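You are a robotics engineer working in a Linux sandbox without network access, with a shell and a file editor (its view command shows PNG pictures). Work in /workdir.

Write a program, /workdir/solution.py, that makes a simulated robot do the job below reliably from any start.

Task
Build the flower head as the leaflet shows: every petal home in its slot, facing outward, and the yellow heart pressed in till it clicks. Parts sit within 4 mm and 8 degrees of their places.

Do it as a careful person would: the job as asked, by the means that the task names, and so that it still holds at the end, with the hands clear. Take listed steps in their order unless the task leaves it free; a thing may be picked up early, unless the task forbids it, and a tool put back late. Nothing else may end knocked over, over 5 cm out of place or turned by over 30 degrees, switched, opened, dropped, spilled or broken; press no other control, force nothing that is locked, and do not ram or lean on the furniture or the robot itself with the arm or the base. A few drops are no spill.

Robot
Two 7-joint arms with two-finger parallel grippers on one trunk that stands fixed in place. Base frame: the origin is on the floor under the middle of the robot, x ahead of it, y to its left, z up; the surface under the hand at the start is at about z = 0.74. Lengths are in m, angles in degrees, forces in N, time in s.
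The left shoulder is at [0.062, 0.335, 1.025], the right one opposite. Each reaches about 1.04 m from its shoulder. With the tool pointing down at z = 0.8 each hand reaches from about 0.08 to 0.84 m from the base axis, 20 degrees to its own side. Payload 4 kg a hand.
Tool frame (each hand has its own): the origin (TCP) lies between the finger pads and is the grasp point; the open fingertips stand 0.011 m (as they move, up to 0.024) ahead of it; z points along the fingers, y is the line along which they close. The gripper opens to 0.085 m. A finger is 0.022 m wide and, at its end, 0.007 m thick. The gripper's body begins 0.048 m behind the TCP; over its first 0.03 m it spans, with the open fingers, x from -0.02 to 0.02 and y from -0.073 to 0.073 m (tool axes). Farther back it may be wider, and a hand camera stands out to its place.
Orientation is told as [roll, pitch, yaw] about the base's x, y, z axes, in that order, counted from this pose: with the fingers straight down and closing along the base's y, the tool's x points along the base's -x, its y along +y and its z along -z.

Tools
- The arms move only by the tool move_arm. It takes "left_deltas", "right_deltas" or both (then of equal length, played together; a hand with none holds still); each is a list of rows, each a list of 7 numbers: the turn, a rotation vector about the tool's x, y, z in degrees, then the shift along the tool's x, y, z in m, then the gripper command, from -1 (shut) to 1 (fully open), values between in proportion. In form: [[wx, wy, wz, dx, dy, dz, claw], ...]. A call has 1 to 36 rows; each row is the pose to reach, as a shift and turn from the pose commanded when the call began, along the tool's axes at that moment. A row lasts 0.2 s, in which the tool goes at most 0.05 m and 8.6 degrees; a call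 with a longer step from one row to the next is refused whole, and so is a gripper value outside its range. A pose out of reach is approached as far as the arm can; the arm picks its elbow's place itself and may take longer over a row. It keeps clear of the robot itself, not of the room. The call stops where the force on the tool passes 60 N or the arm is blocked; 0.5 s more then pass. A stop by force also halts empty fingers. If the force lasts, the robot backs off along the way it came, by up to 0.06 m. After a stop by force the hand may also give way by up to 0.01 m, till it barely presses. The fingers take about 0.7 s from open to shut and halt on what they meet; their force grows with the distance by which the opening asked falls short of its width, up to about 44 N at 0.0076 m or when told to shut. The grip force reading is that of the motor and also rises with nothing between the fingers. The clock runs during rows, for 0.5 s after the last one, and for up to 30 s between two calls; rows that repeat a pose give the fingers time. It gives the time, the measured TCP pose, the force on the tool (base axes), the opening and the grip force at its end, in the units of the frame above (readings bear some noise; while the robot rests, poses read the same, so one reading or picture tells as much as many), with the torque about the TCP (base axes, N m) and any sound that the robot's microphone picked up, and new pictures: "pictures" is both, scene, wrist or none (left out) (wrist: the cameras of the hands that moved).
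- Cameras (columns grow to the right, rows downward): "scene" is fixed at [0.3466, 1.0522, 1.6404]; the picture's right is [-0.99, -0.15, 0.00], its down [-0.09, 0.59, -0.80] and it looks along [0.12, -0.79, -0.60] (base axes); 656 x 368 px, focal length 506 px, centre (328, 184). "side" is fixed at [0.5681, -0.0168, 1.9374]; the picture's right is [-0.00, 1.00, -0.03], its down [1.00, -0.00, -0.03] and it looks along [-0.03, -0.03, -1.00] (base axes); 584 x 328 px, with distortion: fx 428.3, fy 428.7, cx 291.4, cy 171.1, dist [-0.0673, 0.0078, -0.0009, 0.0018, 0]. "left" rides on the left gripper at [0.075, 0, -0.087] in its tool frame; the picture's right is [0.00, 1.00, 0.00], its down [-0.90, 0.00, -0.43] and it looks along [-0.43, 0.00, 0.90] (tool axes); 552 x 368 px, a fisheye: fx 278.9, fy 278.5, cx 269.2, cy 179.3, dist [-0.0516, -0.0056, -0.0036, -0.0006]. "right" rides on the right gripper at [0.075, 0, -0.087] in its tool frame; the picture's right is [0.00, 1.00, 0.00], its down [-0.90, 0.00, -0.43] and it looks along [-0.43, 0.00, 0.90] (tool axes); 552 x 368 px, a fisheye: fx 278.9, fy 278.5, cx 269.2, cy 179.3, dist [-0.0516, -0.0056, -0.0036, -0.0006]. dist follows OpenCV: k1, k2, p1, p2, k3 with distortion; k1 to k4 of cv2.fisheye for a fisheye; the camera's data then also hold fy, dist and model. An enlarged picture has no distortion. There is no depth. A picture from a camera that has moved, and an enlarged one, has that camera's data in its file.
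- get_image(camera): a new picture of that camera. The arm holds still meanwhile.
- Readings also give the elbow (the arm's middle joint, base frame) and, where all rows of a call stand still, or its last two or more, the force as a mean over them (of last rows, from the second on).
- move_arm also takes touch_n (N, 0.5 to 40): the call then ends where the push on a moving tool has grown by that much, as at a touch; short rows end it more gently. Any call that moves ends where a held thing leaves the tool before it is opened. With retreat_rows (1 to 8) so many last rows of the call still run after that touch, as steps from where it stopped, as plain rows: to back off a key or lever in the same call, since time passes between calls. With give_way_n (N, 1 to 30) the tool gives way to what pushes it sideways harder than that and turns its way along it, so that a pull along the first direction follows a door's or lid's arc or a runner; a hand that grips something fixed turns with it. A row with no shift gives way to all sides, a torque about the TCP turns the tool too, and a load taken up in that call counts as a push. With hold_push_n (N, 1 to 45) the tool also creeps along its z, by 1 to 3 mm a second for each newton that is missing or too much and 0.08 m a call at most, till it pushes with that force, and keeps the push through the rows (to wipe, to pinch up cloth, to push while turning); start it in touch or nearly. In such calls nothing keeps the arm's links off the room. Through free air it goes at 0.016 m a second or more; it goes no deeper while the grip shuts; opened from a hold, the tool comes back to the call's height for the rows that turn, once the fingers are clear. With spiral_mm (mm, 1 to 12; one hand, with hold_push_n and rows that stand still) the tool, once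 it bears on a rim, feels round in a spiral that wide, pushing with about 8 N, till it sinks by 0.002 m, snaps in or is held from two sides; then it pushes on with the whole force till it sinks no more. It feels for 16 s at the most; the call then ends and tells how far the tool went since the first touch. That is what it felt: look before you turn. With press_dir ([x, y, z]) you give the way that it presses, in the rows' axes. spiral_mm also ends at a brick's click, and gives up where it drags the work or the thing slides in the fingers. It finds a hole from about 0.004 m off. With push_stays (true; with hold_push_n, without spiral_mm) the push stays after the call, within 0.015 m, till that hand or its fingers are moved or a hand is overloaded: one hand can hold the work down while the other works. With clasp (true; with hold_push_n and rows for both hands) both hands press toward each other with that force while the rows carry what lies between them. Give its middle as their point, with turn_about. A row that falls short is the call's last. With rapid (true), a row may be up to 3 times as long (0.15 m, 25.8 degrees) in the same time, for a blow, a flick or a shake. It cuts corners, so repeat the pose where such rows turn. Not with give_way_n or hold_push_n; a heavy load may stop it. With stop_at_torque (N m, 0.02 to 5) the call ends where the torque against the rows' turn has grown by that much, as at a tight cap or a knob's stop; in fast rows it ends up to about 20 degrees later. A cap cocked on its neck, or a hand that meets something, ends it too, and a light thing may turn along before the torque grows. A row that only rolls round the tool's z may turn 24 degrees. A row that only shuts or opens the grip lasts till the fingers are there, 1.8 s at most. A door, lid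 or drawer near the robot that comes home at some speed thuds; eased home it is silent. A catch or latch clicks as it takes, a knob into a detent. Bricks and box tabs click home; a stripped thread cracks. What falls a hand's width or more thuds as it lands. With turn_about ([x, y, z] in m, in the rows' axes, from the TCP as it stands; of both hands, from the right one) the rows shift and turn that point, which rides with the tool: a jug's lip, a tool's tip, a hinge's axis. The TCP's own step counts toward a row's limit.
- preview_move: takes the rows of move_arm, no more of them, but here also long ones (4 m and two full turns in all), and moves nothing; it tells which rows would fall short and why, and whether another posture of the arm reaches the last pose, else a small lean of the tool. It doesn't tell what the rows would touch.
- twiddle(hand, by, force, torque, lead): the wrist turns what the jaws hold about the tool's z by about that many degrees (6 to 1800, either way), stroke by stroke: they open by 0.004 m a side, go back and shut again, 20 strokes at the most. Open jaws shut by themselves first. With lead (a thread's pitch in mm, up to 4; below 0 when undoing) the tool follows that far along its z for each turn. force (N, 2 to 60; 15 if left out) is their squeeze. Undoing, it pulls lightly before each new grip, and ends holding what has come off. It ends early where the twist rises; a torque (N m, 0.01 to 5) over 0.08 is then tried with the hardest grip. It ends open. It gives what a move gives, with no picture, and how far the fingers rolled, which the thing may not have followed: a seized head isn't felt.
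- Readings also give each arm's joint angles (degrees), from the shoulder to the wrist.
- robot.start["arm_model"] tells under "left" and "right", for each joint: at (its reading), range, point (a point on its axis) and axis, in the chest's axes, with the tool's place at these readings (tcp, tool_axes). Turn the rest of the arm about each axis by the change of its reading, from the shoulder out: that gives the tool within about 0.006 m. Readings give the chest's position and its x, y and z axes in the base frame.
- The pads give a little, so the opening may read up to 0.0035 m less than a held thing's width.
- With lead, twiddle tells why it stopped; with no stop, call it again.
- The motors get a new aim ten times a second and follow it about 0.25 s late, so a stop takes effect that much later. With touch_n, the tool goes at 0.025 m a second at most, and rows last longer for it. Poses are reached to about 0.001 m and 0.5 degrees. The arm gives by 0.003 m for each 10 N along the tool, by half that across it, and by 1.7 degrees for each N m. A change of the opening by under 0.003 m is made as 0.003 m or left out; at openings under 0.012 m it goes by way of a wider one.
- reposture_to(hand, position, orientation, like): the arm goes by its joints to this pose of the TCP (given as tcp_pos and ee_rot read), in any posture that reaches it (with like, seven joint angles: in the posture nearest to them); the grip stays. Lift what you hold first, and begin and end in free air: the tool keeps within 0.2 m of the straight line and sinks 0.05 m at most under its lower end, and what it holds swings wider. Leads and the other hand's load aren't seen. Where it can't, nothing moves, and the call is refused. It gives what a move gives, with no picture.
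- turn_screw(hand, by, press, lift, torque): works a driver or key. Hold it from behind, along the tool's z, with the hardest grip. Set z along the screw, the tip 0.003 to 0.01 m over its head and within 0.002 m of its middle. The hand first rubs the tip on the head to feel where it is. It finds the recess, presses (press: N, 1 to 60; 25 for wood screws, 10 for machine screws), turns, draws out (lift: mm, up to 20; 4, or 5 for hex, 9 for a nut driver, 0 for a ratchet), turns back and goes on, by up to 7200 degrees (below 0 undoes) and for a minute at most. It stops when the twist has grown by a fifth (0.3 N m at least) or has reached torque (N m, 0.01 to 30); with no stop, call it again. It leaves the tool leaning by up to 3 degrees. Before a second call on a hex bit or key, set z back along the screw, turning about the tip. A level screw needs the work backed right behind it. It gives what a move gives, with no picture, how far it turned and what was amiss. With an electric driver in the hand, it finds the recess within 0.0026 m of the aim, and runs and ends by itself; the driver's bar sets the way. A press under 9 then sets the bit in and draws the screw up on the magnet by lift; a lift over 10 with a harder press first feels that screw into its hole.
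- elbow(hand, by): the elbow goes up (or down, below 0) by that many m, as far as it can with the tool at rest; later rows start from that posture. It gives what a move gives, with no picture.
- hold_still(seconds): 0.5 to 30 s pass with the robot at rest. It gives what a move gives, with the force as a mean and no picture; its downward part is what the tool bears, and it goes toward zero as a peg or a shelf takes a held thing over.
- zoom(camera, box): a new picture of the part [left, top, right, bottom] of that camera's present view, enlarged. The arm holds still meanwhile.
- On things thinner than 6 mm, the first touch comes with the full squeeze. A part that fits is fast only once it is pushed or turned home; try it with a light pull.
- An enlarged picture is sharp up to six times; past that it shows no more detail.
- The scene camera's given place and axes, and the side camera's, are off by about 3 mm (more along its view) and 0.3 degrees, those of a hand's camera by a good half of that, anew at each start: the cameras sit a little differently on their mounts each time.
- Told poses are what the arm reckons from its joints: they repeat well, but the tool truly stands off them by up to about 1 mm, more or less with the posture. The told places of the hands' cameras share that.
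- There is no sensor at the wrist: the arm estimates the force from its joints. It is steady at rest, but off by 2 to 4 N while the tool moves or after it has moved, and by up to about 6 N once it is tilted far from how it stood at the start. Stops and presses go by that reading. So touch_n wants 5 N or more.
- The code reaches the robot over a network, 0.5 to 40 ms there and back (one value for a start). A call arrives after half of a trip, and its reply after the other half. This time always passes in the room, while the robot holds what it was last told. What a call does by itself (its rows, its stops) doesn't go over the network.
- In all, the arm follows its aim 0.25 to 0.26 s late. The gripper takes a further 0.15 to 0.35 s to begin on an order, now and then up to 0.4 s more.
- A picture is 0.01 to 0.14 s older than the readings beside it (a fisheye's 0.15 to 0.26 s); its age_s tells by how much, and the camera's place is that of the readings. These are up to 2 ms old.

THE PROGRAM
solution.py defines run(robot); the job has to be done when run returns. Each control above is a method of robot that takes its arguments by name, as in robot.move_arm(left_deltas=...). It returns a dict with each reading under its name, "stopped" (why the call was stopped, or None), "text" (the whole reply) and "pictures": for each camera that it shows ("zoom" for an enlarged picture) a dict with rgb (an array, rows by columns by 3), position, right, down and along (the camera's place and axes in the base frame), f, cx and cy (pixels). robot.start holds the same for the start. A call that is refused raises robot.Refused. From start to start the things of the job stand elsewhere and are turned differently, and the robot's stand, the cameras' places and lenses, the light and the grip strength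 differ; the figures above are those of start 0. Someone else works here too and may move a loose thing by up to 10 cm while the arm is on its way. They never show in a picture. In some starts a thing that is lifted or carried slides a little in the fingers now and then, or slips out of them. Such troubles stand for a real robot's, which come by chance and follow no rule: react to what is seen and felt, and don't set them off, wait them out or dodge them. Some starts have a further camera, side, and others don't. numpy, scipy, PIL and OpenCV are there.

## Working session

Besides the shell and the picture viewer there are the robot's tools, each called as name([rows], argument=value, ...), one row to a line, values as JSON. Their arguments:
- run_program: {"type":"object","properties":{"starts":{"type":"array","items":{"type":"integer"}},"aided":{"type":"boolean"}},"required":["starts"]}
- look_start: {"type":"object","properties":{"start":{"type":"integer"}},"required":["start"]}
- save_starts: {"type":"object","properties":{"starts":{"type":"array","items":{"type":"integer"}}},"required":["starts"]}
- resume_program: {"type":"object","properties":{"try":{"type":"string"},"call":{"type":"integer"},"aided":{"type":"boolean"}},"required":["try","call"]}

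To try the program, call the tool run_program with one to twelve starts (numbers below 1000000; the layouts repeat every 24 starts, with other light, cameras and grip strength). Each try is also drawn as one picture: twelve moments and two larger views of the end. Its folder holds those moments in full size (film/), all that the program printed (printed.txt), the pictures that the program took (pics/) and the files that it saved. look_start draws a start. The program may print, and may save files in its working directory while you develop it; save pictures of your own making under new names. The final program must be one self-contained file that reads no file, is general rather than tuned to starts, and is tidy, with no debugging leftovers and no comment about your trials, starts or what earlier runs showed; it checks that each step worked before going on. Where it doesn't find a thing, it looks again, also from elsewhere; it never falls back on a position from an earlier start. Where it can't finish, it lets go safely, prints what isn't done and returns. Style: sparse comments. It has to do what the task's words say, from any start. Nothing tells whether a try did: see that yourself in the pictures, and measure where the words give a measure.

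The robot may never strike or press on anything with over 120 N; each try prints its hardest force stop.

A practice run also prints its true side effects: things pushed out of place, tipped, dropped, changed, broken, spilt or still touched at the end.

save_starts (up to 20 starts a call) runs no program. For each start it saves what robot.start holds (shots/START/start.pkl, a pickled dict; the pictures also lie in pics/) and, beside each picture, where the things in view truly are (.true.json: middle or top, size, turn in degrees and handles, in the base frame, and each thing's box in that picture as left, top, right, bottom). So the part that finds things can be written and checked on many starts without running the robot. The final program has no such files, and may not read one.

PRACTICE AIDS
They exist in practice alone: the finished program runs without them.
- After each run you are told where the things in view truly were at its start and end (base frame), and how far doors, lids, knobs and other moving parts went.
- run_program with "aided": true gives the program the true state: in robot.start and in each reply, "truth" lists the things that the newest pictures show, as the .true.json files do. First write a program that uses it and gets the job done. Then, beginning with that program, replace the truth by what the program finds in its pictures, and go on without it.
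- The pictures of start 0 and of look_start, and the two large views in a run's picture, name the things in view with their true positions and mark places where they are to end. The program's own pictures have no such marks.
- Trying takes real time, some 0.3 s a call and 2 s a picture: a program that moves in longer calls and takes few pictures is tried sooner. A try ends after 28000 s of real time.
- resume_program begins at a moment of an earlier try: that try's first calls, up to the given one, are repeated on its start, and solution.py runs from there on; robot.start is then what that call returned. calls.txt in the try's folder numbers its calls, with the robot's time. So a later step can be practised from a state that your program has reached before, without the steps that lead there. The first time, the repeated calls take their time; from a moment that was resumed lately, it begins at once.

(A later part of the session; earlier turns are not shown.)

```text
truly, at the end (base frame, m): flower hub middle [0.576, 0.122, 0.792], turned 173.0 degrees; large flower petal middle [0.508, 0.191, 0.833], turned 135.0 degrees; large flower petal middle [0.524, 0.041, 0.833], turned -123.0 degrees; large flower petal middle [0.588, 0.219, 0.833], turned 83.0 degrees; large flower petal middle [0.659, 0.173, 0.833], turned 32.0 degrees; large flower petal middle [0.48, 0.112, 0.833], turned -174.0 degrees; large flower petal middle [0.608, 0.031, 0.833], turned -71.0 degrees; large flower petal middle [0.667, 0.09, 0.833], turned -20.0 degrees; medium flower petal middle [0.532, 0.064, 0.849], turned -127.0 degrees; medium flower petal middle [0.503, 0.131, 0.849], turned 173.0 degrees; medium flower petal middle [0.605, 0.055, 0.849], turned -67.0 degrees; medium flower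 petal middle [0.62, 0.181, 0.849], turned 53.0 degrees; medium flower petal middle [0.649, 0.113, 0.849], turned -7.0 degrees; medium flower petal middle [0.862, -0.396, 0.742], turned -51.0 degrees; small flower petal middle [0.52, -0.054, 0.751], turned -150.0 degrees; small flower petal middle [0.625, -0.084, 0.751], turned -150.0 degrees
 [ 0.2  0.2 -0.1]
[148] PICK left large petal False block -10 0 46 [7.5 0.  1.5] 2.8 True
[163] hover True 0.8 97.0 [-0.4 -0.1  1.7  1.1  0.2 -0. ]
[168] in [ 0.2 -0.3  0.1]
[172] PICK left large petal True block -10 0 11 [7.5 0.  1.5] 1.5 True
[190] hover True 1.0 101.0 [ 0.5 -0.   1.7  0.7 -0.1  0.1]
[195] in [0.2 0.3 0. ]
[199] PICK left large petal True block -10 0 12 [7.5 0.  1.5] 2.5 True
[214] hover True 0.92 77.0 [-1.1 -0.   1.4 -0.3  0.6 -0.2]
[219] in [ 0.2 -0.1 -0.3]
[223] PICK left large petal True block -10 0 11 [7.5 0.  1.5] 1.6 True
[238] hover True 0.97 114.0 [-0.   0.2  1.4 -1.1  0.2  0.6]
[243] in [ 0.2 -0.3 -0.4]
[247] PICK left large petal True block -10 4 12 [7.5 0.  1.5] 2.4 True
[265] hover True 0.95 101.0 [ 0.4 -0.2  0.7 -0.6  1.3  0. ]
[270] in [ 0.1 -0.6  0.2]
[274] PICK left large petal True block 0 4 4 [ 7.5  0.  -1.5] 3.5 True
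[292] hover True 0.97 117.0 [ 0.7  0.1  0.4 -0.9  0.8  0.4]
[297] in [ 0.7 -0.4 -0.2]
[312]    home? True (0, 5) 3 0.91 [ 1.5 -0.4 -1.5  0.2  0.2  0.2]
[312] PICK right medium petal True block -10 0 12 [7.5 0.  1.5] 2.1 True
[331] hover True 0.92 78.0 [ 0.1 -0.3  0.8  0.   0.9  0.4]
[336] in [0.3 0.5 0. ]
[340] PICK right medium petal True block -10 0 12 [7.5 0.  1.5] 2.2 True
[357] hover True 0.9 126.0 [ 0.1 -0.   1.2  0.1  0.3  0.6]
[362] in [0.6 0.5 0.2]
[366] PICK right medium petal True block -10 0 12 [7.5 0.  1.5] 2.2 True
[381] hover True 0.96 45.0 [ 0.2 -0.1  0.3  0.3 -4.7 -0.4]
[386] in [ 0.8  0.2 -0.2]
[390] PICK right medium petal True block 0 8 8 [7.5 0.  3. ] 9.1 False
[420] laid
[420] PICK left medium petal False block 0 0 47 [7.5 0.  0. ] 3.2 True
[440] hover True 1.0 63.0 [ 1.  -0.1  0.9  0.2  0.3 -0.1]
[445] in [ 0.1  0.5 -0.4]
[449] PICK right medium petal True block 10 8 11 [ 6.   0.  -1.5] 6.3 True
[468] hover True 0.9 94.0 [-0.4 -0.   1.  -2.1 -0.7 -0.5]
[473] in [0.2 0.3 0.3]
[477] PICK right medium petal False block 75 0 27 [-1.5  0.   1.5] 8.3 False
[489] Setback: no way for the right hand.
[489] Setback: no way for the right hand.
[489] Setback: no way for the right hand.
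[489] Setback: no way for the right hand.
[489] Setback: no way for the right hand.
[489] Setback: no way for the right hand.
[489] Setback: no way for the right hand.
[489] Setback: no way for the right hand.
[489] Setback: no way for the right hand.
[489] Not finished: a medium petal won't go in. Seats still empty: {'large petal': 0, 'medium petal': 1, 'small petal': 5, 'heart': 1}.
cpu 146 calls 497 refused 0

start 15: the program ran to its end; ended at 1523 s after 738 calls; force stops 0; side effects: none; picture: runs/036_start15/film.png
truly, at the start (base frame, m): flower hub middle [0.456, 0.128, 0.792], turned -43.0 degrees; large flower petal middle [0.311, 0.538, 0.75], turned -14.0 degrees; large flower petal middle [0.45, 0.474, 0.774], turned -91.0 degrees; large flower petal middle [0.563, 0.473, 0.774], turned -91.0 degrees; large flower petal middle [0.336, 0.382, 0.774], turned -91.0 degrees; large flower petal middle [0.449, 0.38, 0.774], turned -91.0 degrees; large flower petal middle [0.749, 0.417, 0.744], turned 12.0 degrees; large flower petal middle [0.561, 0.285, 0.774], turned -91.0 degrees; medium flower petal middle [0.469, -0.117, 0.783], turned -91.0 degrees; medium flower petal middle [0.468, -0.206, 0.783], turned -91.0 degrees; medium flower petal middle [0.467, -0.295, 0.783], turned -91.0 degrees; medium flower petal middle [0.569, -0.118, 0.783], turned -91.0 degrees; medium flower petal middle [0.568, -0.207, 0.783], turned -91.0 degrees; medium flower petal middle [0.567, -0.296, 0.783], turned -91.0 degrees; small flower petal middle [0.269, 0.0, 0.744], turned -160.0 degrees; small flower petal middle [0.409, -0.049, 0.751], turned -30.0 degrees
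truly, at the end (base frame, m): flower hub middle [0.453, 0.129, 0.792], turned -43.0 degrees; large flower petal middle [0.482, 0.222, 0.833], turned 73.0 degrees; large flower petal middle [0.357, 0.136, 0.833], turned 176.0 degrees; large flower petal middle [0.398, 0.209, 0.833], turned 124.0 degrees; large flower petal middle [0.468, 0.034, 0.833], turned -81.0 degrees; large flower petal middle [0.544, 0.165, 0.833], turned 22.0 degrees; large flower petal middle [0.388, 0.058, 0.833], turned -133.0 degrees; large flower petal middle [0.537, 0.081, 0.833], turned -30.0 degrees; medium flower petal middle [0.507, 0.08, 0.849], turned -43.0 degrees; medium flower petal middle [0.437, 0.058, 0.849], turned -103.0 degrees; medium flower petal middle [0.383, 0.107, 0.849], turned -163.0 degrees; medium flower petal middle [0.399, 0.179, 0.849], turned 137.0 degrees; medium flower petal middle [0.523, 0.151, 0.849], turned 17.0 degrees; medium flower petal middle [0.469, 0.201, 0.849], turned 77.0 degrees; small flower petal middle [0.499, 0.139, 0.861], turned 11.0 degrees; small flower petal middle [0.476, 0.089, 0.861], turned -61.0 degrees
 -0.3]
[254] PICK left large petal True block -10 0 12 [7.5 0.  1.5] 1.7 True
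[271] hover True 0.96 94.0 [-0.8  0.   1.3 -0.5  0.8 -0.3]
[276] in [ 0.3 -0.4 -0.3]
[280] PICK left large petal True block -10 0 12 [7.5 0.  1.5] 2.0 True
[295] hover True 0.95 81.0 [ 0.3  0.   1.6 -0.1  0.8  0. ]
[300] in [ 0.6 -0.   0.5]
[314] PICK right medium petal True block -10 0 12 [7.5 0.  1.5] 2.1 True
[333] hover True 0.88 77.0 [-0.1 -0.   0.9  0.   0.2 -0.3]
[338] in [ 0.1 -0.3 -0.2]
[342] PICK right medium petal True block -10 0 12 [7.5 0.  1.5] 2.1 True
[359] hover True 0.96 80.0 [0.3 0.1 1.3 0.3 0.5 0.1]
[364] in [ 0.7  0.1 -0.5]
[368] PICK right medium petal True block -10 0 12 [7.5 0.  1.5] 2.2 True
[383] hover True 0.93 115.0 [ 1.2 -0.   0.9  0.5  0.1  0.1]
[388] in [-0.2  0.4 -0.2]
[392] PICK right medium petal True block -10 0 12 [7.5 0.  1.5] 2.3 True
[409] hover True 0.94 125.0 [ 0.9 -0.1  1.  -0.6  0.   0.4]
[414] in [ 0.4  0.4 -0.4]
[418] PICK right medium petal True block 0 0 2 [7.5 0.  0. ] 2.5 True
[435] hover True 0.92 118.0 [ 0.8  0.   0.9 -0.5 -0.4  0.2]
[440] in [ 0.7 -0.  -0.2]
[444] PICK right medium petal True block 0 0 2 [7.5 0.  0. ] 2.6 True
[461] hover True 0.94 106.0 [-0.3 -0.   0.3  0.1  0.1  0.3]
[466] in [ 0.4 -0.3 -0.7]
[481] PICK right small petal False block 10 0 52 [6.  0.  1.5] 2.2 True
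[498] hover True 0.89 65.0 [ 0.7  0.1  0.6  0.2 -0.4  0.5]
[503] in [0.1 0.3 0.1]
[507] PICK left small petal False block 10 0 52 [6.  0.  1.5] 2.3 True
[527] hover True 0.87 100.0 [ 0.7 -0.   0.9 -0.1 -0.4  0. ]
[532] in [-0.   0.7 -0.7]
[536] PICK left small petal False block 20 0 47 [6. 0. 0.] 5.1 True
[557] hover True 0.95 106.0 [ 0.6  0.3  0.1 -0.2 -0.8  1. ]
[562] in [-0.1 -0.4 -0.7]
[566] PICK left small petal False block 90 0 15 [0.  0.  1.5] 4.5 False
[596] laid
[596] PICK left small petal False block 10 0 52 [7.5 0.  3. ] 3.1 True
[614] hover True 1.0 25.0 [ 0.  -0.   0.6  0.  -0.6  0. ]
[619] in [ 0.4 -0.5 -0.2]
[623] PICK left small petal False block 90 0 19 [0.  0.  1.5] 5.1 False
[655] laid
[655] PICK left small petal False block 0 0 62 [7.5 0.  3. ] 3.0 True
[675] hover True 0.85 94.0 [ 0.9  0.4 -0.  -0.3  0.2  0.8]
[680] in [ 0.2 -0.  -0.7]
[696] PICK right heart False head 20 0 61 [ 0.   0.  -1.5] 1.6 True
[715] hover True 0.95 166.0 [ 1.7  0.3  1.7 -0.5 -0.3 -5.9]
[720] press 17 True
[720] in [-0.1  0.8 -0.1]
[735]    home? True (2, 4) 3 0.95 [ 0.2  1.1  2.  -0.3 -0.6  0.2]
[735] The flower head is built.
cpu 133 calls 738 refused 2

start 16: the program ran to its end; ended at 1520 s after 735 calls; force stops 0; side effects: none; picture: runs/036_start16/film.png
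truly, at the start (base frame, m): flower hub middle [0.516, -0.109, 0.792], turned -89.0 degrees; large flower petal middle [0.378, 0.271, 0.774], turned -89.0 degrees; large flower petal middle [0.491, 0.272, 0.774], turned -89.0 degrees; large flower petal middle [0.604, 0.273, 0.774], turned -89.0 degrees; large flower petal middle [0.379, 0.177, 0.774], turned -89.0 degrees; large flower petal middle [0.492, 0.178, 0.774], turned -89.0 degrees; large flower petal middle [0.605, 0.179, 0.774], turned -89.0 degrees; large flower petal middle [0.606, 0.085, 0.774], turned -89.0 degrees; medium flower petal middle [0.523, -0.319, 0.783], turned -89.0 degrees; medium flower petal middle [0.524, -0.408, 0.783], turned -89.0 degrees; medium flower petal middle [0.525, -0.497, 0.783], turned -89.0 degrees; medium flower petal middle [0.623, -0.318, 0.783], turned -89.0 degrees; medium flower petal middle [0.78, -0.395, 0.742], turned -119.0 degrees; medium flower petal middle [0.625, -0.496, 0.783], turned -89.0 degrees; small flower petal middle [0.378, -0.331, 0.756], turned -134.0 degrees; small flower petal middle [0.38, -0.242, 0.751], turned -150.0 degrees
truly, at the end (base frame, m): flower hub middle [0.514, -0.108, 0.792], turned -88.0 degrees; large flower petal middle [0.417, -0.111, 0.833], turned -178.0 degrees; large flower petal middle [0.456, -0.186, 0.833], turned -127.0 degrees; large flower petal middle [0.602, -0.147, 0.833], turned -24.0 degrees; large flower petal middle [0.532, -0.013, 0.833], turned 79.0 degrees; large flower petal middle [0.45, -0.035, 0.833], turned 131.0 degrees; large flower petal middle [0.6, -0.063, 0.833], turned 28.0 degrees; large flower petal middle [0.539, -0.202, 0.833], turned -75.0 degrees; medium flower petal middle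 [0.578, -0.143, 0.849], turned -28.0 degrees; medium flower petal middle [0.516, -0.182, 0.849], turned -88.0 degrees; medium flower petal middle [0.451, -0.147, 0.849], turned -148.0 degrees; medium flower petal middle [0.511, -0.035, 0.849], turned 92.0 degrees; medium flower petal middle [0.576, -0.069, 0.849], turned 32.0 degrees; medium flower petal middle [0.449, -0.074, 0.849], turned 152.0 degrees; small flower petal middle [0.552, -0.134, 0.861], turned -34.0 degrees; small flower petal middle [0.467, -0.11, 0.861], turned -178.0 degrees
0 [-0.3  0.   1.8  0.2  1.2  0.6]
[270] in [ 0.2 -0.7  0.5]
[274] PICK left large petal True block 10 0 8 [ 3.  0. -3.] 2.8 True
[291] hover True 0.99 107.0 [-0.1  0.2  2.  -0.3  0.9  0.3]
[296] in [ 0.3 -0.3  0.1]
[300] PICK right large petal True block -10 0 12 [7.5 0.  1.5] 1.5 True
[320] hover True 0.95 92.0 [-0.1 -0.   1.3 -1.  -0.1  0.3]
[325] in [-0.  -0.6  0.1]
[338]    home? True (0, 5) 3 0.92 [ 1.4 -0.3 -1.7  0.2  0.4  0.3]
[338] PICK right medium petal True block -10 0 12 [7.5 0.  1.5] 2.2 True
[353] hover True 0.96 72.0 [ 0.2  0.   1.6 -1.  -0.1 -0.1]
[358] in [-0.3  0.1  0. ]
[362] PICK right medium petal True block -10 0 12 [7.5 0.  1.5] 2.1 True
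[377] hover True 1.0 56.0 [ 1.1  0.1  0.6 -0.4  0.2  0.2]
[382] in [-0.1 -0.1 -0.4]
[386] PICK right medium petal True block -10 0 12 [7.5 0.  1.5] 2.1 True
[404] hover True 0.9 141.0 [ 0.3  0.2  0.8 -1.   0.1  0.1]
[409] in [0.7 0.1 0.1]
[413] PICK right medium petal True block -10 0 12 [7.5 0.  1.5] 2.1 True
[428] hover True 0.94 126.0 [-0.4 -0.1  1.  -1.2  0.2  0.3]
[433] in [-0.1  0.5 -0.4]
[437] PICK right medium petal True block -10 0 12 [7.5 0.  1.5] 2.1 True
[456] hover True 0.95 103.0 [-0.3  0.   1.  -0.6  0.2  0.5]
[461] in [ 0.  -0.  -0.4]
[465] PICK right medium petal False block 15 0 32 [7.5 0.  7.5] 5.3 False
[498] laid
[498] PICK left medium petal False block 0 0 47 [7.5 0.  0. ] 3.4 True
[518] hover True 0.93 109.0 [ 0.6 -0.1  0.7  0.7 -0.   0.8]
[523] in [-0.  -0.7  0.2]
[538] PICK right small petal False block 10 0 57 [6.  0.  1.5] 2.9 True
[559] hover True 0.8 113.0 [ 1.4 -0.   0.4 -0.   0.4 -0.1]
[564] in [ 0.5  0.2 -0.3]
[568] PICK right small petal False block 10 0 58 [6.  0.  1.5] 2.6 True
[588] hover True 0.75 69.0 [ 0.9 -0.   1.5 -0.1  0.2  0. ]
[593] in [0.  0.3 0.1]
[597] PICK right small petal False block 10 0 52 [7.5 0.  3. ] 3.0 True
[615] hover True 0.92 119.0 [ 0.8 -0.1  0.5  0.2 -0.2  1.6]
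[620] in [0.3 1.  0.4]
[624] PICK left small petal False block 0 0 62 [7.5 0.  3. ] 3.1 True
[644] hover True 0.95 61.0 [-0.9  0.2 -0.6  0.7 -0.   0.4]
[649] in [ 0.3 -1.   0.3]
[653] PICK right small petal False block 10 0 57 [7.5 0.  0. ] 5.0 True
[674] hover True 0.94 81.0 [ 1.5 -0.1  0.4  0.1 -0.6  0.8]
[679] in [-0.6  0.5 -0.5]
[692] PICK left heart False head 20 0 61 [ 0.   0.  -1.5] 1.6 True
[711] hover True 0.98 167.0 [-0.8  0.4  0.5  0.1 -0.4  8.4]
[716] press 17 False
[717] press 25 True
[717] in [ 0.5 -0.   0.1]
[732] The flower head is built.
cpu 113 calls 735 refused 0

start 17: the program ran to its end; ended at 2339 s after 1056 calls; force stops 0; side effects: none; picture: runs/036_start17/film.png
truly, at the start (base frame, m): flower hub middle [0.565, -0.041, 0.792], turned 56.0 degrees; large flower petal middle [0.444, 0.407, 0.774], turned -90.0 degrees; large flower petal middle [0.557, 0.407, 0.774], turned -90.0 degrees; large flower petal middle [0.67, 0.407, 0.774], turned -90.0 degrees; large flower petal middle [0.445, 0.313, 0.774], turned -90.0 degrees; large flower petal middle [0.558, 0.313, 0.774], turned -90.0 degrees; large flower petal middle [0.671, 0.313, 0.774], turned -90.0 degrees; large flower petal middle [0.671, 0.219, 0.774], turned -90.0 degrees; medium flower petal middle [0.584, -0.185, 0.783], turned -90.0 degrees; medium flower petal middle [0.584, -0.274, 0.783], turned -90.0 degrees; medium flower petal middle [0.584, -0.363, 0.783], turned -90.0 degrees; medium flower petal middle [0.684, -0.184, 0.783], turned -90.0 degrees; medium flower petal middle [0.818, -0.226, 0.742], turned 11.0 degrees; medium flower petal middle [0.684, -0.362, 0.783], turned -90.0 degrees; small flower petal middle [0.497, -0.187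, 0.79], turned -90.0 degrees; small flower petal middle [0.437, -0.121, 0.751], turned 43.0 degrees
truly, at the end (base frame, m): flower hub middle [0.561, -0.041, 0.792], turned 56.0 degrees; large flower petal middle [0.512, 0.043, 0.833], turned 120.0 degrees; large flower petal middle [0.49, -0.107, 0.833], turned -137.0 degrees; large flower petal middle [0.654, -0.012, 0.833], turned 17.0 degrees; large flower petal middle [0.597, 0.049, 0.833], turned 69.0 degrees; large flower petal middle [0.465, -0.027, 0.833], turned 171.0 degrees; large flower petal middle [0.568, -0.138, 0.833], turned -86.0 degrees; large flower petal middle [0.641, -0.095, 0.833], turned -34.0 degrees; medium flower petal middle [0.593, -0.107, 0.849], turned -64.0 degrees; medium flower petal middle [0.52, -0.102, 0.849], turned -124.0 degrees; medium flower petal middle [0.488, -0.035, 0.849], turned 176.0 degrees; medium flower petal middle [0.529, 0.025, 0.849], turned 116.0 degrees; medium flower petal middle [0.602, 0.02, 0.849], turned 56.0 degrees; medium flower petal middle [0.634, -0.046, 0.849], turned -4.0 degrees; small flower petal middle [0.597, -0.012, 0.861], turned 38.0 degrees; small flower petal middle [0.548, -0.085, 0.861], turned -106.0 degrees
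3 -0.4  0. ]
[519] in [ 0.5 -0.1 -0.3]
[523] PICK right medium petal False block 60 0 12 [-7.5  0.   7.5] 4.4 False
[553] laid
[553] PICK left medium petal False block 0 0 47 [7.5 0.  0. ] 3.1 True
[573] hover True 0.96 53.0 [-0.9  0.   1.1 -0.2  0.7  0.1]
[578] in [-0.1 -0.9  0.1]
[593] PICK right small petal False block 0 0 62 [7.5 0.  3. ] 2.0 True
[612] hover True 0.91 54.0 [-0.2  0.1  0.2 -0.1  0.  -0.1]
[617] in [-0.1  0.2  0.3]
[621] PICK left small petal False block 10 0 52 [6.  0.  1.5] 3.0 True
[641] hover True 1.0 32.0 [-1.1  0.   1.1  0.   0.3  0. ]
[646] in [-0.2 -0.6  0.2]
[650] PICK left small petal False block 20 8 45 [6. 0. 0.] 6.6 True
[656] Setback: the left hand didn't arrive: out of reach.
[693] unexplained [] missing []
[693] found {3: 1, 2: 3} [(3, [507.0, 248.0, 763.0], [-89.0, 0.0, 80.0]), (2, [446.0, -388.0, 757.0], [-179.0, 0.0, 65.0]), (2, [364.0, -71.0, 745.0], [65.0, -0.0, -91.0]), (2, [409.0, -262.0, 758.0], [-138.0, -0.0, 68.0])]
[693] PICK right small petal False block 60 0 5 [9.  0.  7.5] 7.3 False
[721] laid
[721] PICK right small petal False block 10 0 52 [7.5 0.  3. ] 3.4 True
[738] hover True 0.9 115.0 [ 0.5  0.1  1.  -0.4  0.1 -0. ]
[743] in [0.3 0.1 0. ]
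[747] PICK right small petal False blade 30 0 55 [0. 0. 3.] 16.8 False
[786] laid
[786] PICK right small petal False block 10 0 52 [7.5 0.  3. ] 3.7 True
[806] hover True 0.96 49.0 [ 1.8  0.  -0.5  0.1  0.1  0.1]
[811] in [-0.3 -0.8 -0.6]
[815] PICK right small petal False tip 0 0 0 [0. 0. 0.] 23.4 True
[866] unexplained [array([ 840., -450.,  785.])] missing []
[866] found {3: 1, 2: 1} [(3, [507.0, 248.0, 763.0], [-89.0, 0.0, 79.0]), (2, [410.0, -255.0, 757.0], [-149.0, -1.0, 67.0])]
[866] PICK right small petal False tip 0 0 0 [0. 0. 0.] 25.6 True
[917] unexplained [] missing []
[917] found {3: 1, 2: 1} [(3, [508.0, 248.0, 763.0], [-89.0, 0.0, 80.0]), (2, [420.0, -240.0, 757.0], [-151.0, 1.0, 68.0])]
[917] PICK left small petal False block 75 0 7 [0.  0.  1.5] 4.6 False
[950] laid
[950] PICK left small petal False block 10 0 52 [7.5 0.  3. ] 3.3 True
[968] hover True 0.89 84.0 [ 6.5 -0.1 -2.6 -0.3  1.  -0.5]
[973] in [ 0.2  0.  -0.3]
[988] PICK left heart False head 75 0 5 [ 0.  0. -3.] 1.8 False
[1016] laid
[1016] PICK left heart False head 20 0 61 [ 0.   0.  -1.5] 2.0 True
[1033] hover True 0.97 167.0 [ 0.4 -0.   1.1  0.4 -0.7  5.2]
[1038] press 17 False
[1039] press 25 True
[1039] in [ 0.4 -0.5 -0.2]
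[1054] The flower head is built.
cpu 273 calls 1056 refused 0

start 72: the program ran to its end; ended at 1533 s after 704 calls; force stops 0; side effects: none; picture: runs/036_start72/film.png
truly, at the start (base frame, m): flower hub middle [0.575, -0.05, 0.792], turned -90.0 degrees; large flower petal middle [0.441, 0.33, 0.774], turned -90.0 degrees; large flower petal middle [0.554, 0.33, 0.774], turned -90.0 degrees; large flower petal middle [0.723, 0.351, 0.749], turned -87.0 degrees; large flower petal middle [0.441, 0.236, 0.774], turned -90.0 degrees; large flower petal middle [0.554, 0.236, 0.774], turned -90.0 degrees; large flower petal middle [0.667, 0.236, 0.774], turned -90.0 degrees; large flower petal middle [0.668, 0.142, 0.774], turned -90.0 degrees; medium flower petal middle [0.58, -0.261, 0.783], turned -90.0 degrees; medium flower petal middle [0.58, -0.35, 0.783], turned -90.0 degrees; medium flower petal middle [0.58, -0.439, 0.783], turned -90.0 degrees; medium flower petal middle [0.68, -0.261, 0.783], turned -90.0 degrees; medium flower petal middle [0.68, -0.35, 0.783], turned -90.0 degrees; medium flower petal middle [0.68, -0.439, 0.783], turned -90.0 degrees; small flower petal middle [0.404, -0.045, 0.749], turned -163.0 degrees; small flower petal middle [0.493, -0.343, 0.79], turned -90.0 degrees
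truly, at the end (base frame, m): flower hub middle [0.573, -0.048, 0.792], turned -90.0 degrees; large flower petal middle [0.476, -0.048, 0.833], turned -180.0 degrees; large flower petal middle [0.66, -0.005, 0.833], turned 26.0 degrees; large flower petal middle [0.594, 0.047, 0.833], turned 77.0 degrees; large flower petal middle [0.512, 0.028, 0.833], turned 129.0 degrees; large flower petal middle [0.513, -0.124, 0.833], turned -128.0 degrees; large flower petal middle [0.595, -0.142, 0.833], turned -77.0 degrees; large flower petal middle [0.66, -0.09, 0.833], turned -25.0 degrees; medium flower petal middle [0.509, -0.085, 0.849], turned -150.0 degrees; medium flower petal middle [0.573, -0.121, 0.849], turned -90.0 degrees; medium flower petal middle [0.636, -0.084, 0.849], turned -30.0 degrees; medium flower petal middle [0.509, -0.011, 0.849], turned 150.0 degrees; medium flower petal middle [0.572, 0.026, 0.849], turned 90.0 degrees; medium flower petal middle [0.636, -0.011, 0.849], turned 30.0 degrees; small flower petal middle [0.61, -0.021, 0.861], turned 36.0 degrees; small flower petal middle [0.61, -0.075, 0.861], turned -36.0 degrees
.2  0.1  1.3 -0.3  0.5  0.1]
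[242] in [ 0.  -0.6 -0.1]
[246] PICK left large petal True block 20 0 18 [-3.   0.  -1.5] 2.9 True
[263] hover True 0.88 119.0 [-0.6  0.2  1.2 -0.2  0.3  0.3]
[268] in [ 0.1 -0.7  0. ]
[283]    home? True (0, 3) 3 0.9 [ 1.6 -0.1 -1.4  0.5  0.2  0.3]
[283] PICK right medium petal True block -10 0 12 [7.5 0.  1.5] 2.1 True
[302] hover True 0.91 132.0 [ 1.2 -0.   1.2 -0.7  0.   0.4]
[307] in [0.2 0.1 0.1]
[311] PICK right medium petal True block -10 0 13 [7.5 0.  1.5] 2.1 True
[326] hover True 0.89 70.0 [ 0.3  0.1  1.1 -0.2  0.9 -0.1]
[331] in [0.1 0.  0.1]
[335] PICK right medium petal True block -10 0 13 [7.5 0.  1.5] 2.1 True
[352] hover True 0.82 73.0 [ 0.9 -0.   0.9  0.   0.9  0.1]
[357] in [ 0.5 -0.1  0.5]
[361] PICK right medium petal True block -10 0 12 [7.5 0.  1.5] 2.1 True
[376] hover True 0.93 124.0 [-0.2  0.2  1.8 -0.   0.3 -0.2]
[381] in [ 0.2  0.5 -0.2]
[385] PICK right medium petal True block -10 0 12 [7.5 0.  1.5] 2.1 True
[402] hover True 0.95 127.0 [-0.4  0.1  1.   0.   0.1  0.6]
[407] in [ 0.4  0.1 -0.4]
[411] PICK right medium petal True block 0 0 3 [7.5 0.  0. ] 3.0 True
[426] hover True 0.91 80.0 [-0.3 -0.1  0.7  0.8  0.4 -0.1]
[431] in [0.8 0.4 0.3]
[446] PICK left small petal False block 10 0 55 [6.  0.  1.5] 2.7 True
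[448] Setback: no way for the left hand.
[448] PICK right small petal True block 0 0 3 [7.5 0.  3. ] 0.7 True
[465] hover True 0.93 30.0 [ 0.1  0.1  0.5  0.1  0.  -0. ]
[470] in [0.1 0.  0.5]
[474] PICK right small petal False block 20 4 47 [6. 0. 0.] 5.0 True
[489] hover True 0.95 139.0 [ 0.3  0.1  0.1 -1.  -0.4  0.4]
[494] in [ 0.7  0.5 -0. ]
[498] PICK left small petal False block 20 0 45 [6. 0. 0.] 6.1 True
[518] hover True 0.98 55.0 [0.4 0.  0.2 0.4 1.4 0.1]
[523] in [ 0.3 -0.9  0.3]
[527] PICK right small petal False block 75 0 8 [-9.   0.   4.5] 5.2 False
[558] laid
[558] PICK left small petal False block 0 0 62 [7.5 0.  3. ] 2.9 True
[581] hover True 0.94 103.0 [-0.7 -0.2 -0.8  0.1  0.  -0.1]
[586] in [ 0.3 -0.3 -0.2]
[590] PICK left small petal False block 90 15 40 [9.  0.  1.5] 11.1 False
[622] laid
[622] PICK left small petal False block 0 0 62 [7.5 0.  3. ] 3.1 True
[640] hover True 0.94 121.0 [-0.3 -0.1  0.5  0.2 -0.1  0.5]
[645] in [-0.4 -0.2 -0.2]
[663] PICK right heart False head 20 0 61 [ 0.   0.  -1.5] 1.6 True
[682] hover True 0.93 169.0 [ 1.5  0.2  0.7  0.2 -0.2  4.5]
[687] press 17 True
[687] in [ 0.7  1.1 -0.2]
[702] The flower head is built.
cpu 117 calls 704 refused 1

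start 78: the program ran to its end; ended at 1770 s after 860 calls; force stops 0; side effects: head heart on the floor; picture: runs/036_start78/film.png
truly, at the start (base frame, m): flower hub middle [0.483, 0.104, 0.792], turned -134.0 degrees; large flower petal middle [0.397, 0.481, 0.774], turned -90.0 degrees; large flower petal middle [0.51, 0.481, 0.774], turned -90.0 degrees; large flower petal middle [0.623, 0.481, 0.774], turned -90.0 degrees; large flower petal middle [0.397, 0.387, 0.774], turned -90.0 degrees; large flower petal middle [0.51, 0.387, 0.774], turned -90.0 degrees; large flower petal middle [0.623, 0.387, 0.774], turned -90.0 degrees; large flower petal middle [0.786, 0.372, 0.744], turned -3.0 degrees; medium flower petal middle [0.535, -0.111, 0.783], turned -90.0 degrees; medium flower petal middle [0.535, -0.2, 0.783], turned -90.0 degrees; medium flower petal middle [0.535, -0.289, 0.783], turned -90.0 degrees; medium flower petal middle [0.753, -0.255, 0.742], turned -98.0 degrees; medium flower petal middle [0.635, -0.2, 0.783], turned -90.0 degrees; medium flower petal middle [0.635, -0.289, 0.783], turned -90.0 degrees; small flower petal middle [0.448, -0.113, 0.79], turned -90.0 degrees; small flower petal middle [0.33, -0.319, 0.747], turned -101.0 degrees
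truly, at the end (base frame, m): flower hub middle [0.484, 0.105, 0.792], turned -133.0 degrees; large flower petal middle [0.388, 0.091, 0.833], turned -172.0 degrees; large flower petal middle [0.435, 0.021, 0.833], turned -120.0 degrees; large flower petal middle [0.576, 0.076, 0.833], turned -17.0 degrees; large flower petal middle [0.519, 0.015, 0.833], turned -69.0 degrees; large flower petal middle [0.564, 0.16, 0.833], turned 34.0 degrees; large flower petal middle [0.413, 0.171, 0.833], turned 137.0 degrees; large flower petal middle [0.491, 0.202, 0.833], turned 85.0 degrees; medium flower petal middle [0.505, 0.035, 0.849], turned -73.0 degrees; medium flower petal middle [0.555, 0.089, 0.849], turned -13.0 degrees; medium flower petal middle [0.412, 0.122, 0.849], turned 167.0 degrees; medium flower petal middle [0.534, 0.159, 0.849], turned 47.0 degrees; medium flower petal middle [0.434, 0.051, 0.849], turned -133.0 degrees; medium flower petal middle [0.462, 0.175, 0.849], turned 107.0 degrees; small flower petal middle [0.503, 0.147, 0.861], turned 65.0 degrees; small flower petal middle [0.45, 0.137, 0.861], turned 137.0 degrees

[294] in [ 0.7 -1.  -0.2]
[307] PICK right medium petal True block -10 0 12 [7.5 0.  1.5] 2.1 True
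[326] hover True 0.98 59.0 [0.4 0.1 1.1 0.1 0.3 0.1]
[331] in [-0.1 -0.3 -0. ]
[335] PICK right medium petal True block -10 0 12 [7.5 0.  1.5] 2.1 True
[350] hover True 0.85 129.0 [-0.5 -0.   1.1 -0.4  0.1  0.7]
[355] in [0.  0.3 0.2]
[359] PICK right medium petal True block -10 0 12 [7.5 0.  1.5] 2.1 True
[374] hover True 0.88 92.0 [-0.7  0.  -1.6 -0.   2.6  0.4]
[379] in [0.2 0.7 0. ]
[383] PICK right medium petal True block -10 0 12 [7.5 0.  1.5] 2.1 True
[400] hover True 0.93 83.0 [-0.1 -0.   0.5 -1.1  1.1  0.3]
[405] in [-0.2  0.2 -0.2]
[409] PICK right medium petal True block -10 0 12 [7.5 0.  1.5] 2.4 True
[424] hover True 0.84 151.0 [-1.1  0.2 -0.7 -0.6  1.7  0.7]
[429] in [ 0.4  0.6 -0.5]
[433] PICK right medium petal False block 45 4 4 [7.5 0.  7.5] 7.1 False
[466] laid
[466] PICK left medium petal False block 0 0 47 [7.5 0.  0. ] 3.1 True
[483] hover True 0.91 97.0 [-0.3 -0.1 -0.3  0.4  0.5 -0. ]
[488] in [ 0.9 -0.9 -0.4]
[501] PICK right small petal False block 10 0 58 [6.  0.  1.5] 2.9 True
[521] hover True 0.81 94.0 [ 1.3 -0.   0.5  0.7 -0.2  0.5]
[526] in [ 0.3  0.7 -0.1]
[530] PICK right small petal False block 20 0 48 [6. 0. 0.] 3.8 True
[547] hover True 0.94 104.0 [ 1.2  0.2  0.6  0.  -0.7  0.4]
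[552] in [ 0.1  0.6 -0.2]
[556] PICK left small petal True block 0 0 3 [7.5 0.  3. ] 1.6 True
[576] hover True 0.94 35.0 [ 0.5 -0.1 -0.4 -0.  -1.5  0.1]
[581] in [ 0.5 -0.1 -0.6]
[585] PICK right small petal True block 0 0 3 [7.5 0.  3. ] 1.5 True
[604] hover True 0.97 30.0 [-0.2  0.  -0.2  0.  -0.5 -0. ]
[609] in [-0.6  0.8 -0.6]
[613] PICK right small petal False block 45 28 27 [7.5 0.  3. ] 11.9 False
[641] laid
[641] PICK right small petal False block 0 0 62 [7.5 0.  3. ] 2.9 True
[659] hover True 0.77 96.0 [1.1 0.  0.5 0.4 0.5 0.4]
[664] NOT IN [0.1 1.1 4.7]
[672] hover True 0.81 73.0 [ 0.4 -0.  -4.7 -0.  -0.4  0.2]
[677] in [-0.4  1.  -0.1]
[692] Setback: no heart to take.
[735] unexplained [] missing [3]
[735] found {} []
[735] Setback: no heart to take.
[776] unexplained [] missing [3]
[776] found {} []
[776] Setback: no heart to take.
[818] unexplained [] missing [3]
[818] found {} []
[818] Setback: no heart to take.
[858] unexplained [] missing [3]
[858] found {} []
[858] Not finished: no heart that can be taken is in sight. Seats still empty: {'large petal': 0, 'medium petal': 0, 'small petal': 0, 'heart': 1}.
cpu 240 calls 860 refused 1
```

```bash
cd /workdir; ls; wc -l src/*.py; ls runs 2>/dev/null | tail -20
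```

```text
__pycache__
big_tri.npy
brief.sh
build.sh
cal0.npy
core.py
dev.py
devtail.py
diag.py
e1.py
e2.py
e3.py
edit.py
ends.py
fitheart.py
fithub.py
fithub2.py
fitpet.py
fitpet2.py
grip0.py
kin0.py
lib0.py
mc.py
med_tri.npy
model_big.pkl
model_med.pkl
model_sm.pkl
mont.py
pics
pics.py
res.sh
runs
shots
showlog.py
showsurvey.py
sm_tri.npy
solution.py
src
start0
t1.py
t10.py
t11.py
t12.py
t13.py
t14.py
t15.py
t16.py
t17.py
t18.py
t19.py
t2.py
t20.py
t21.py
t22.py
t23.py
t24.py
t25.py
t26.py
t27.py
t28.py
t29.py
t3.py
t30.py
t31.py
t32.py
t33.py
t34.py
t35.py
t36.py
t37.py
t38.py
t39.py
t4.py
t40.py
t41.py
t42.py
t5.py
t6.py
t7.py
t8.py
t9.py
tr.py
tri.py
v
vis0.py
   287 src/a_shapes.py
   281 src/b_vision.py
   422 src/c_world.py
   170 src/d_arms.py
   421 src/e_plans.py
   173 src/f_rig.py
   464 src/g_job.py
  2218 total
035_start58
035_start72
035_start73
035_start74
035_start75
035_start76
035_start77
035_start78
035_start79
035_start80
035_start81
035_start83
036_start12
036_start13
036_start14
036_start15
036_start16
036_start17
036_start72
036_start78
```

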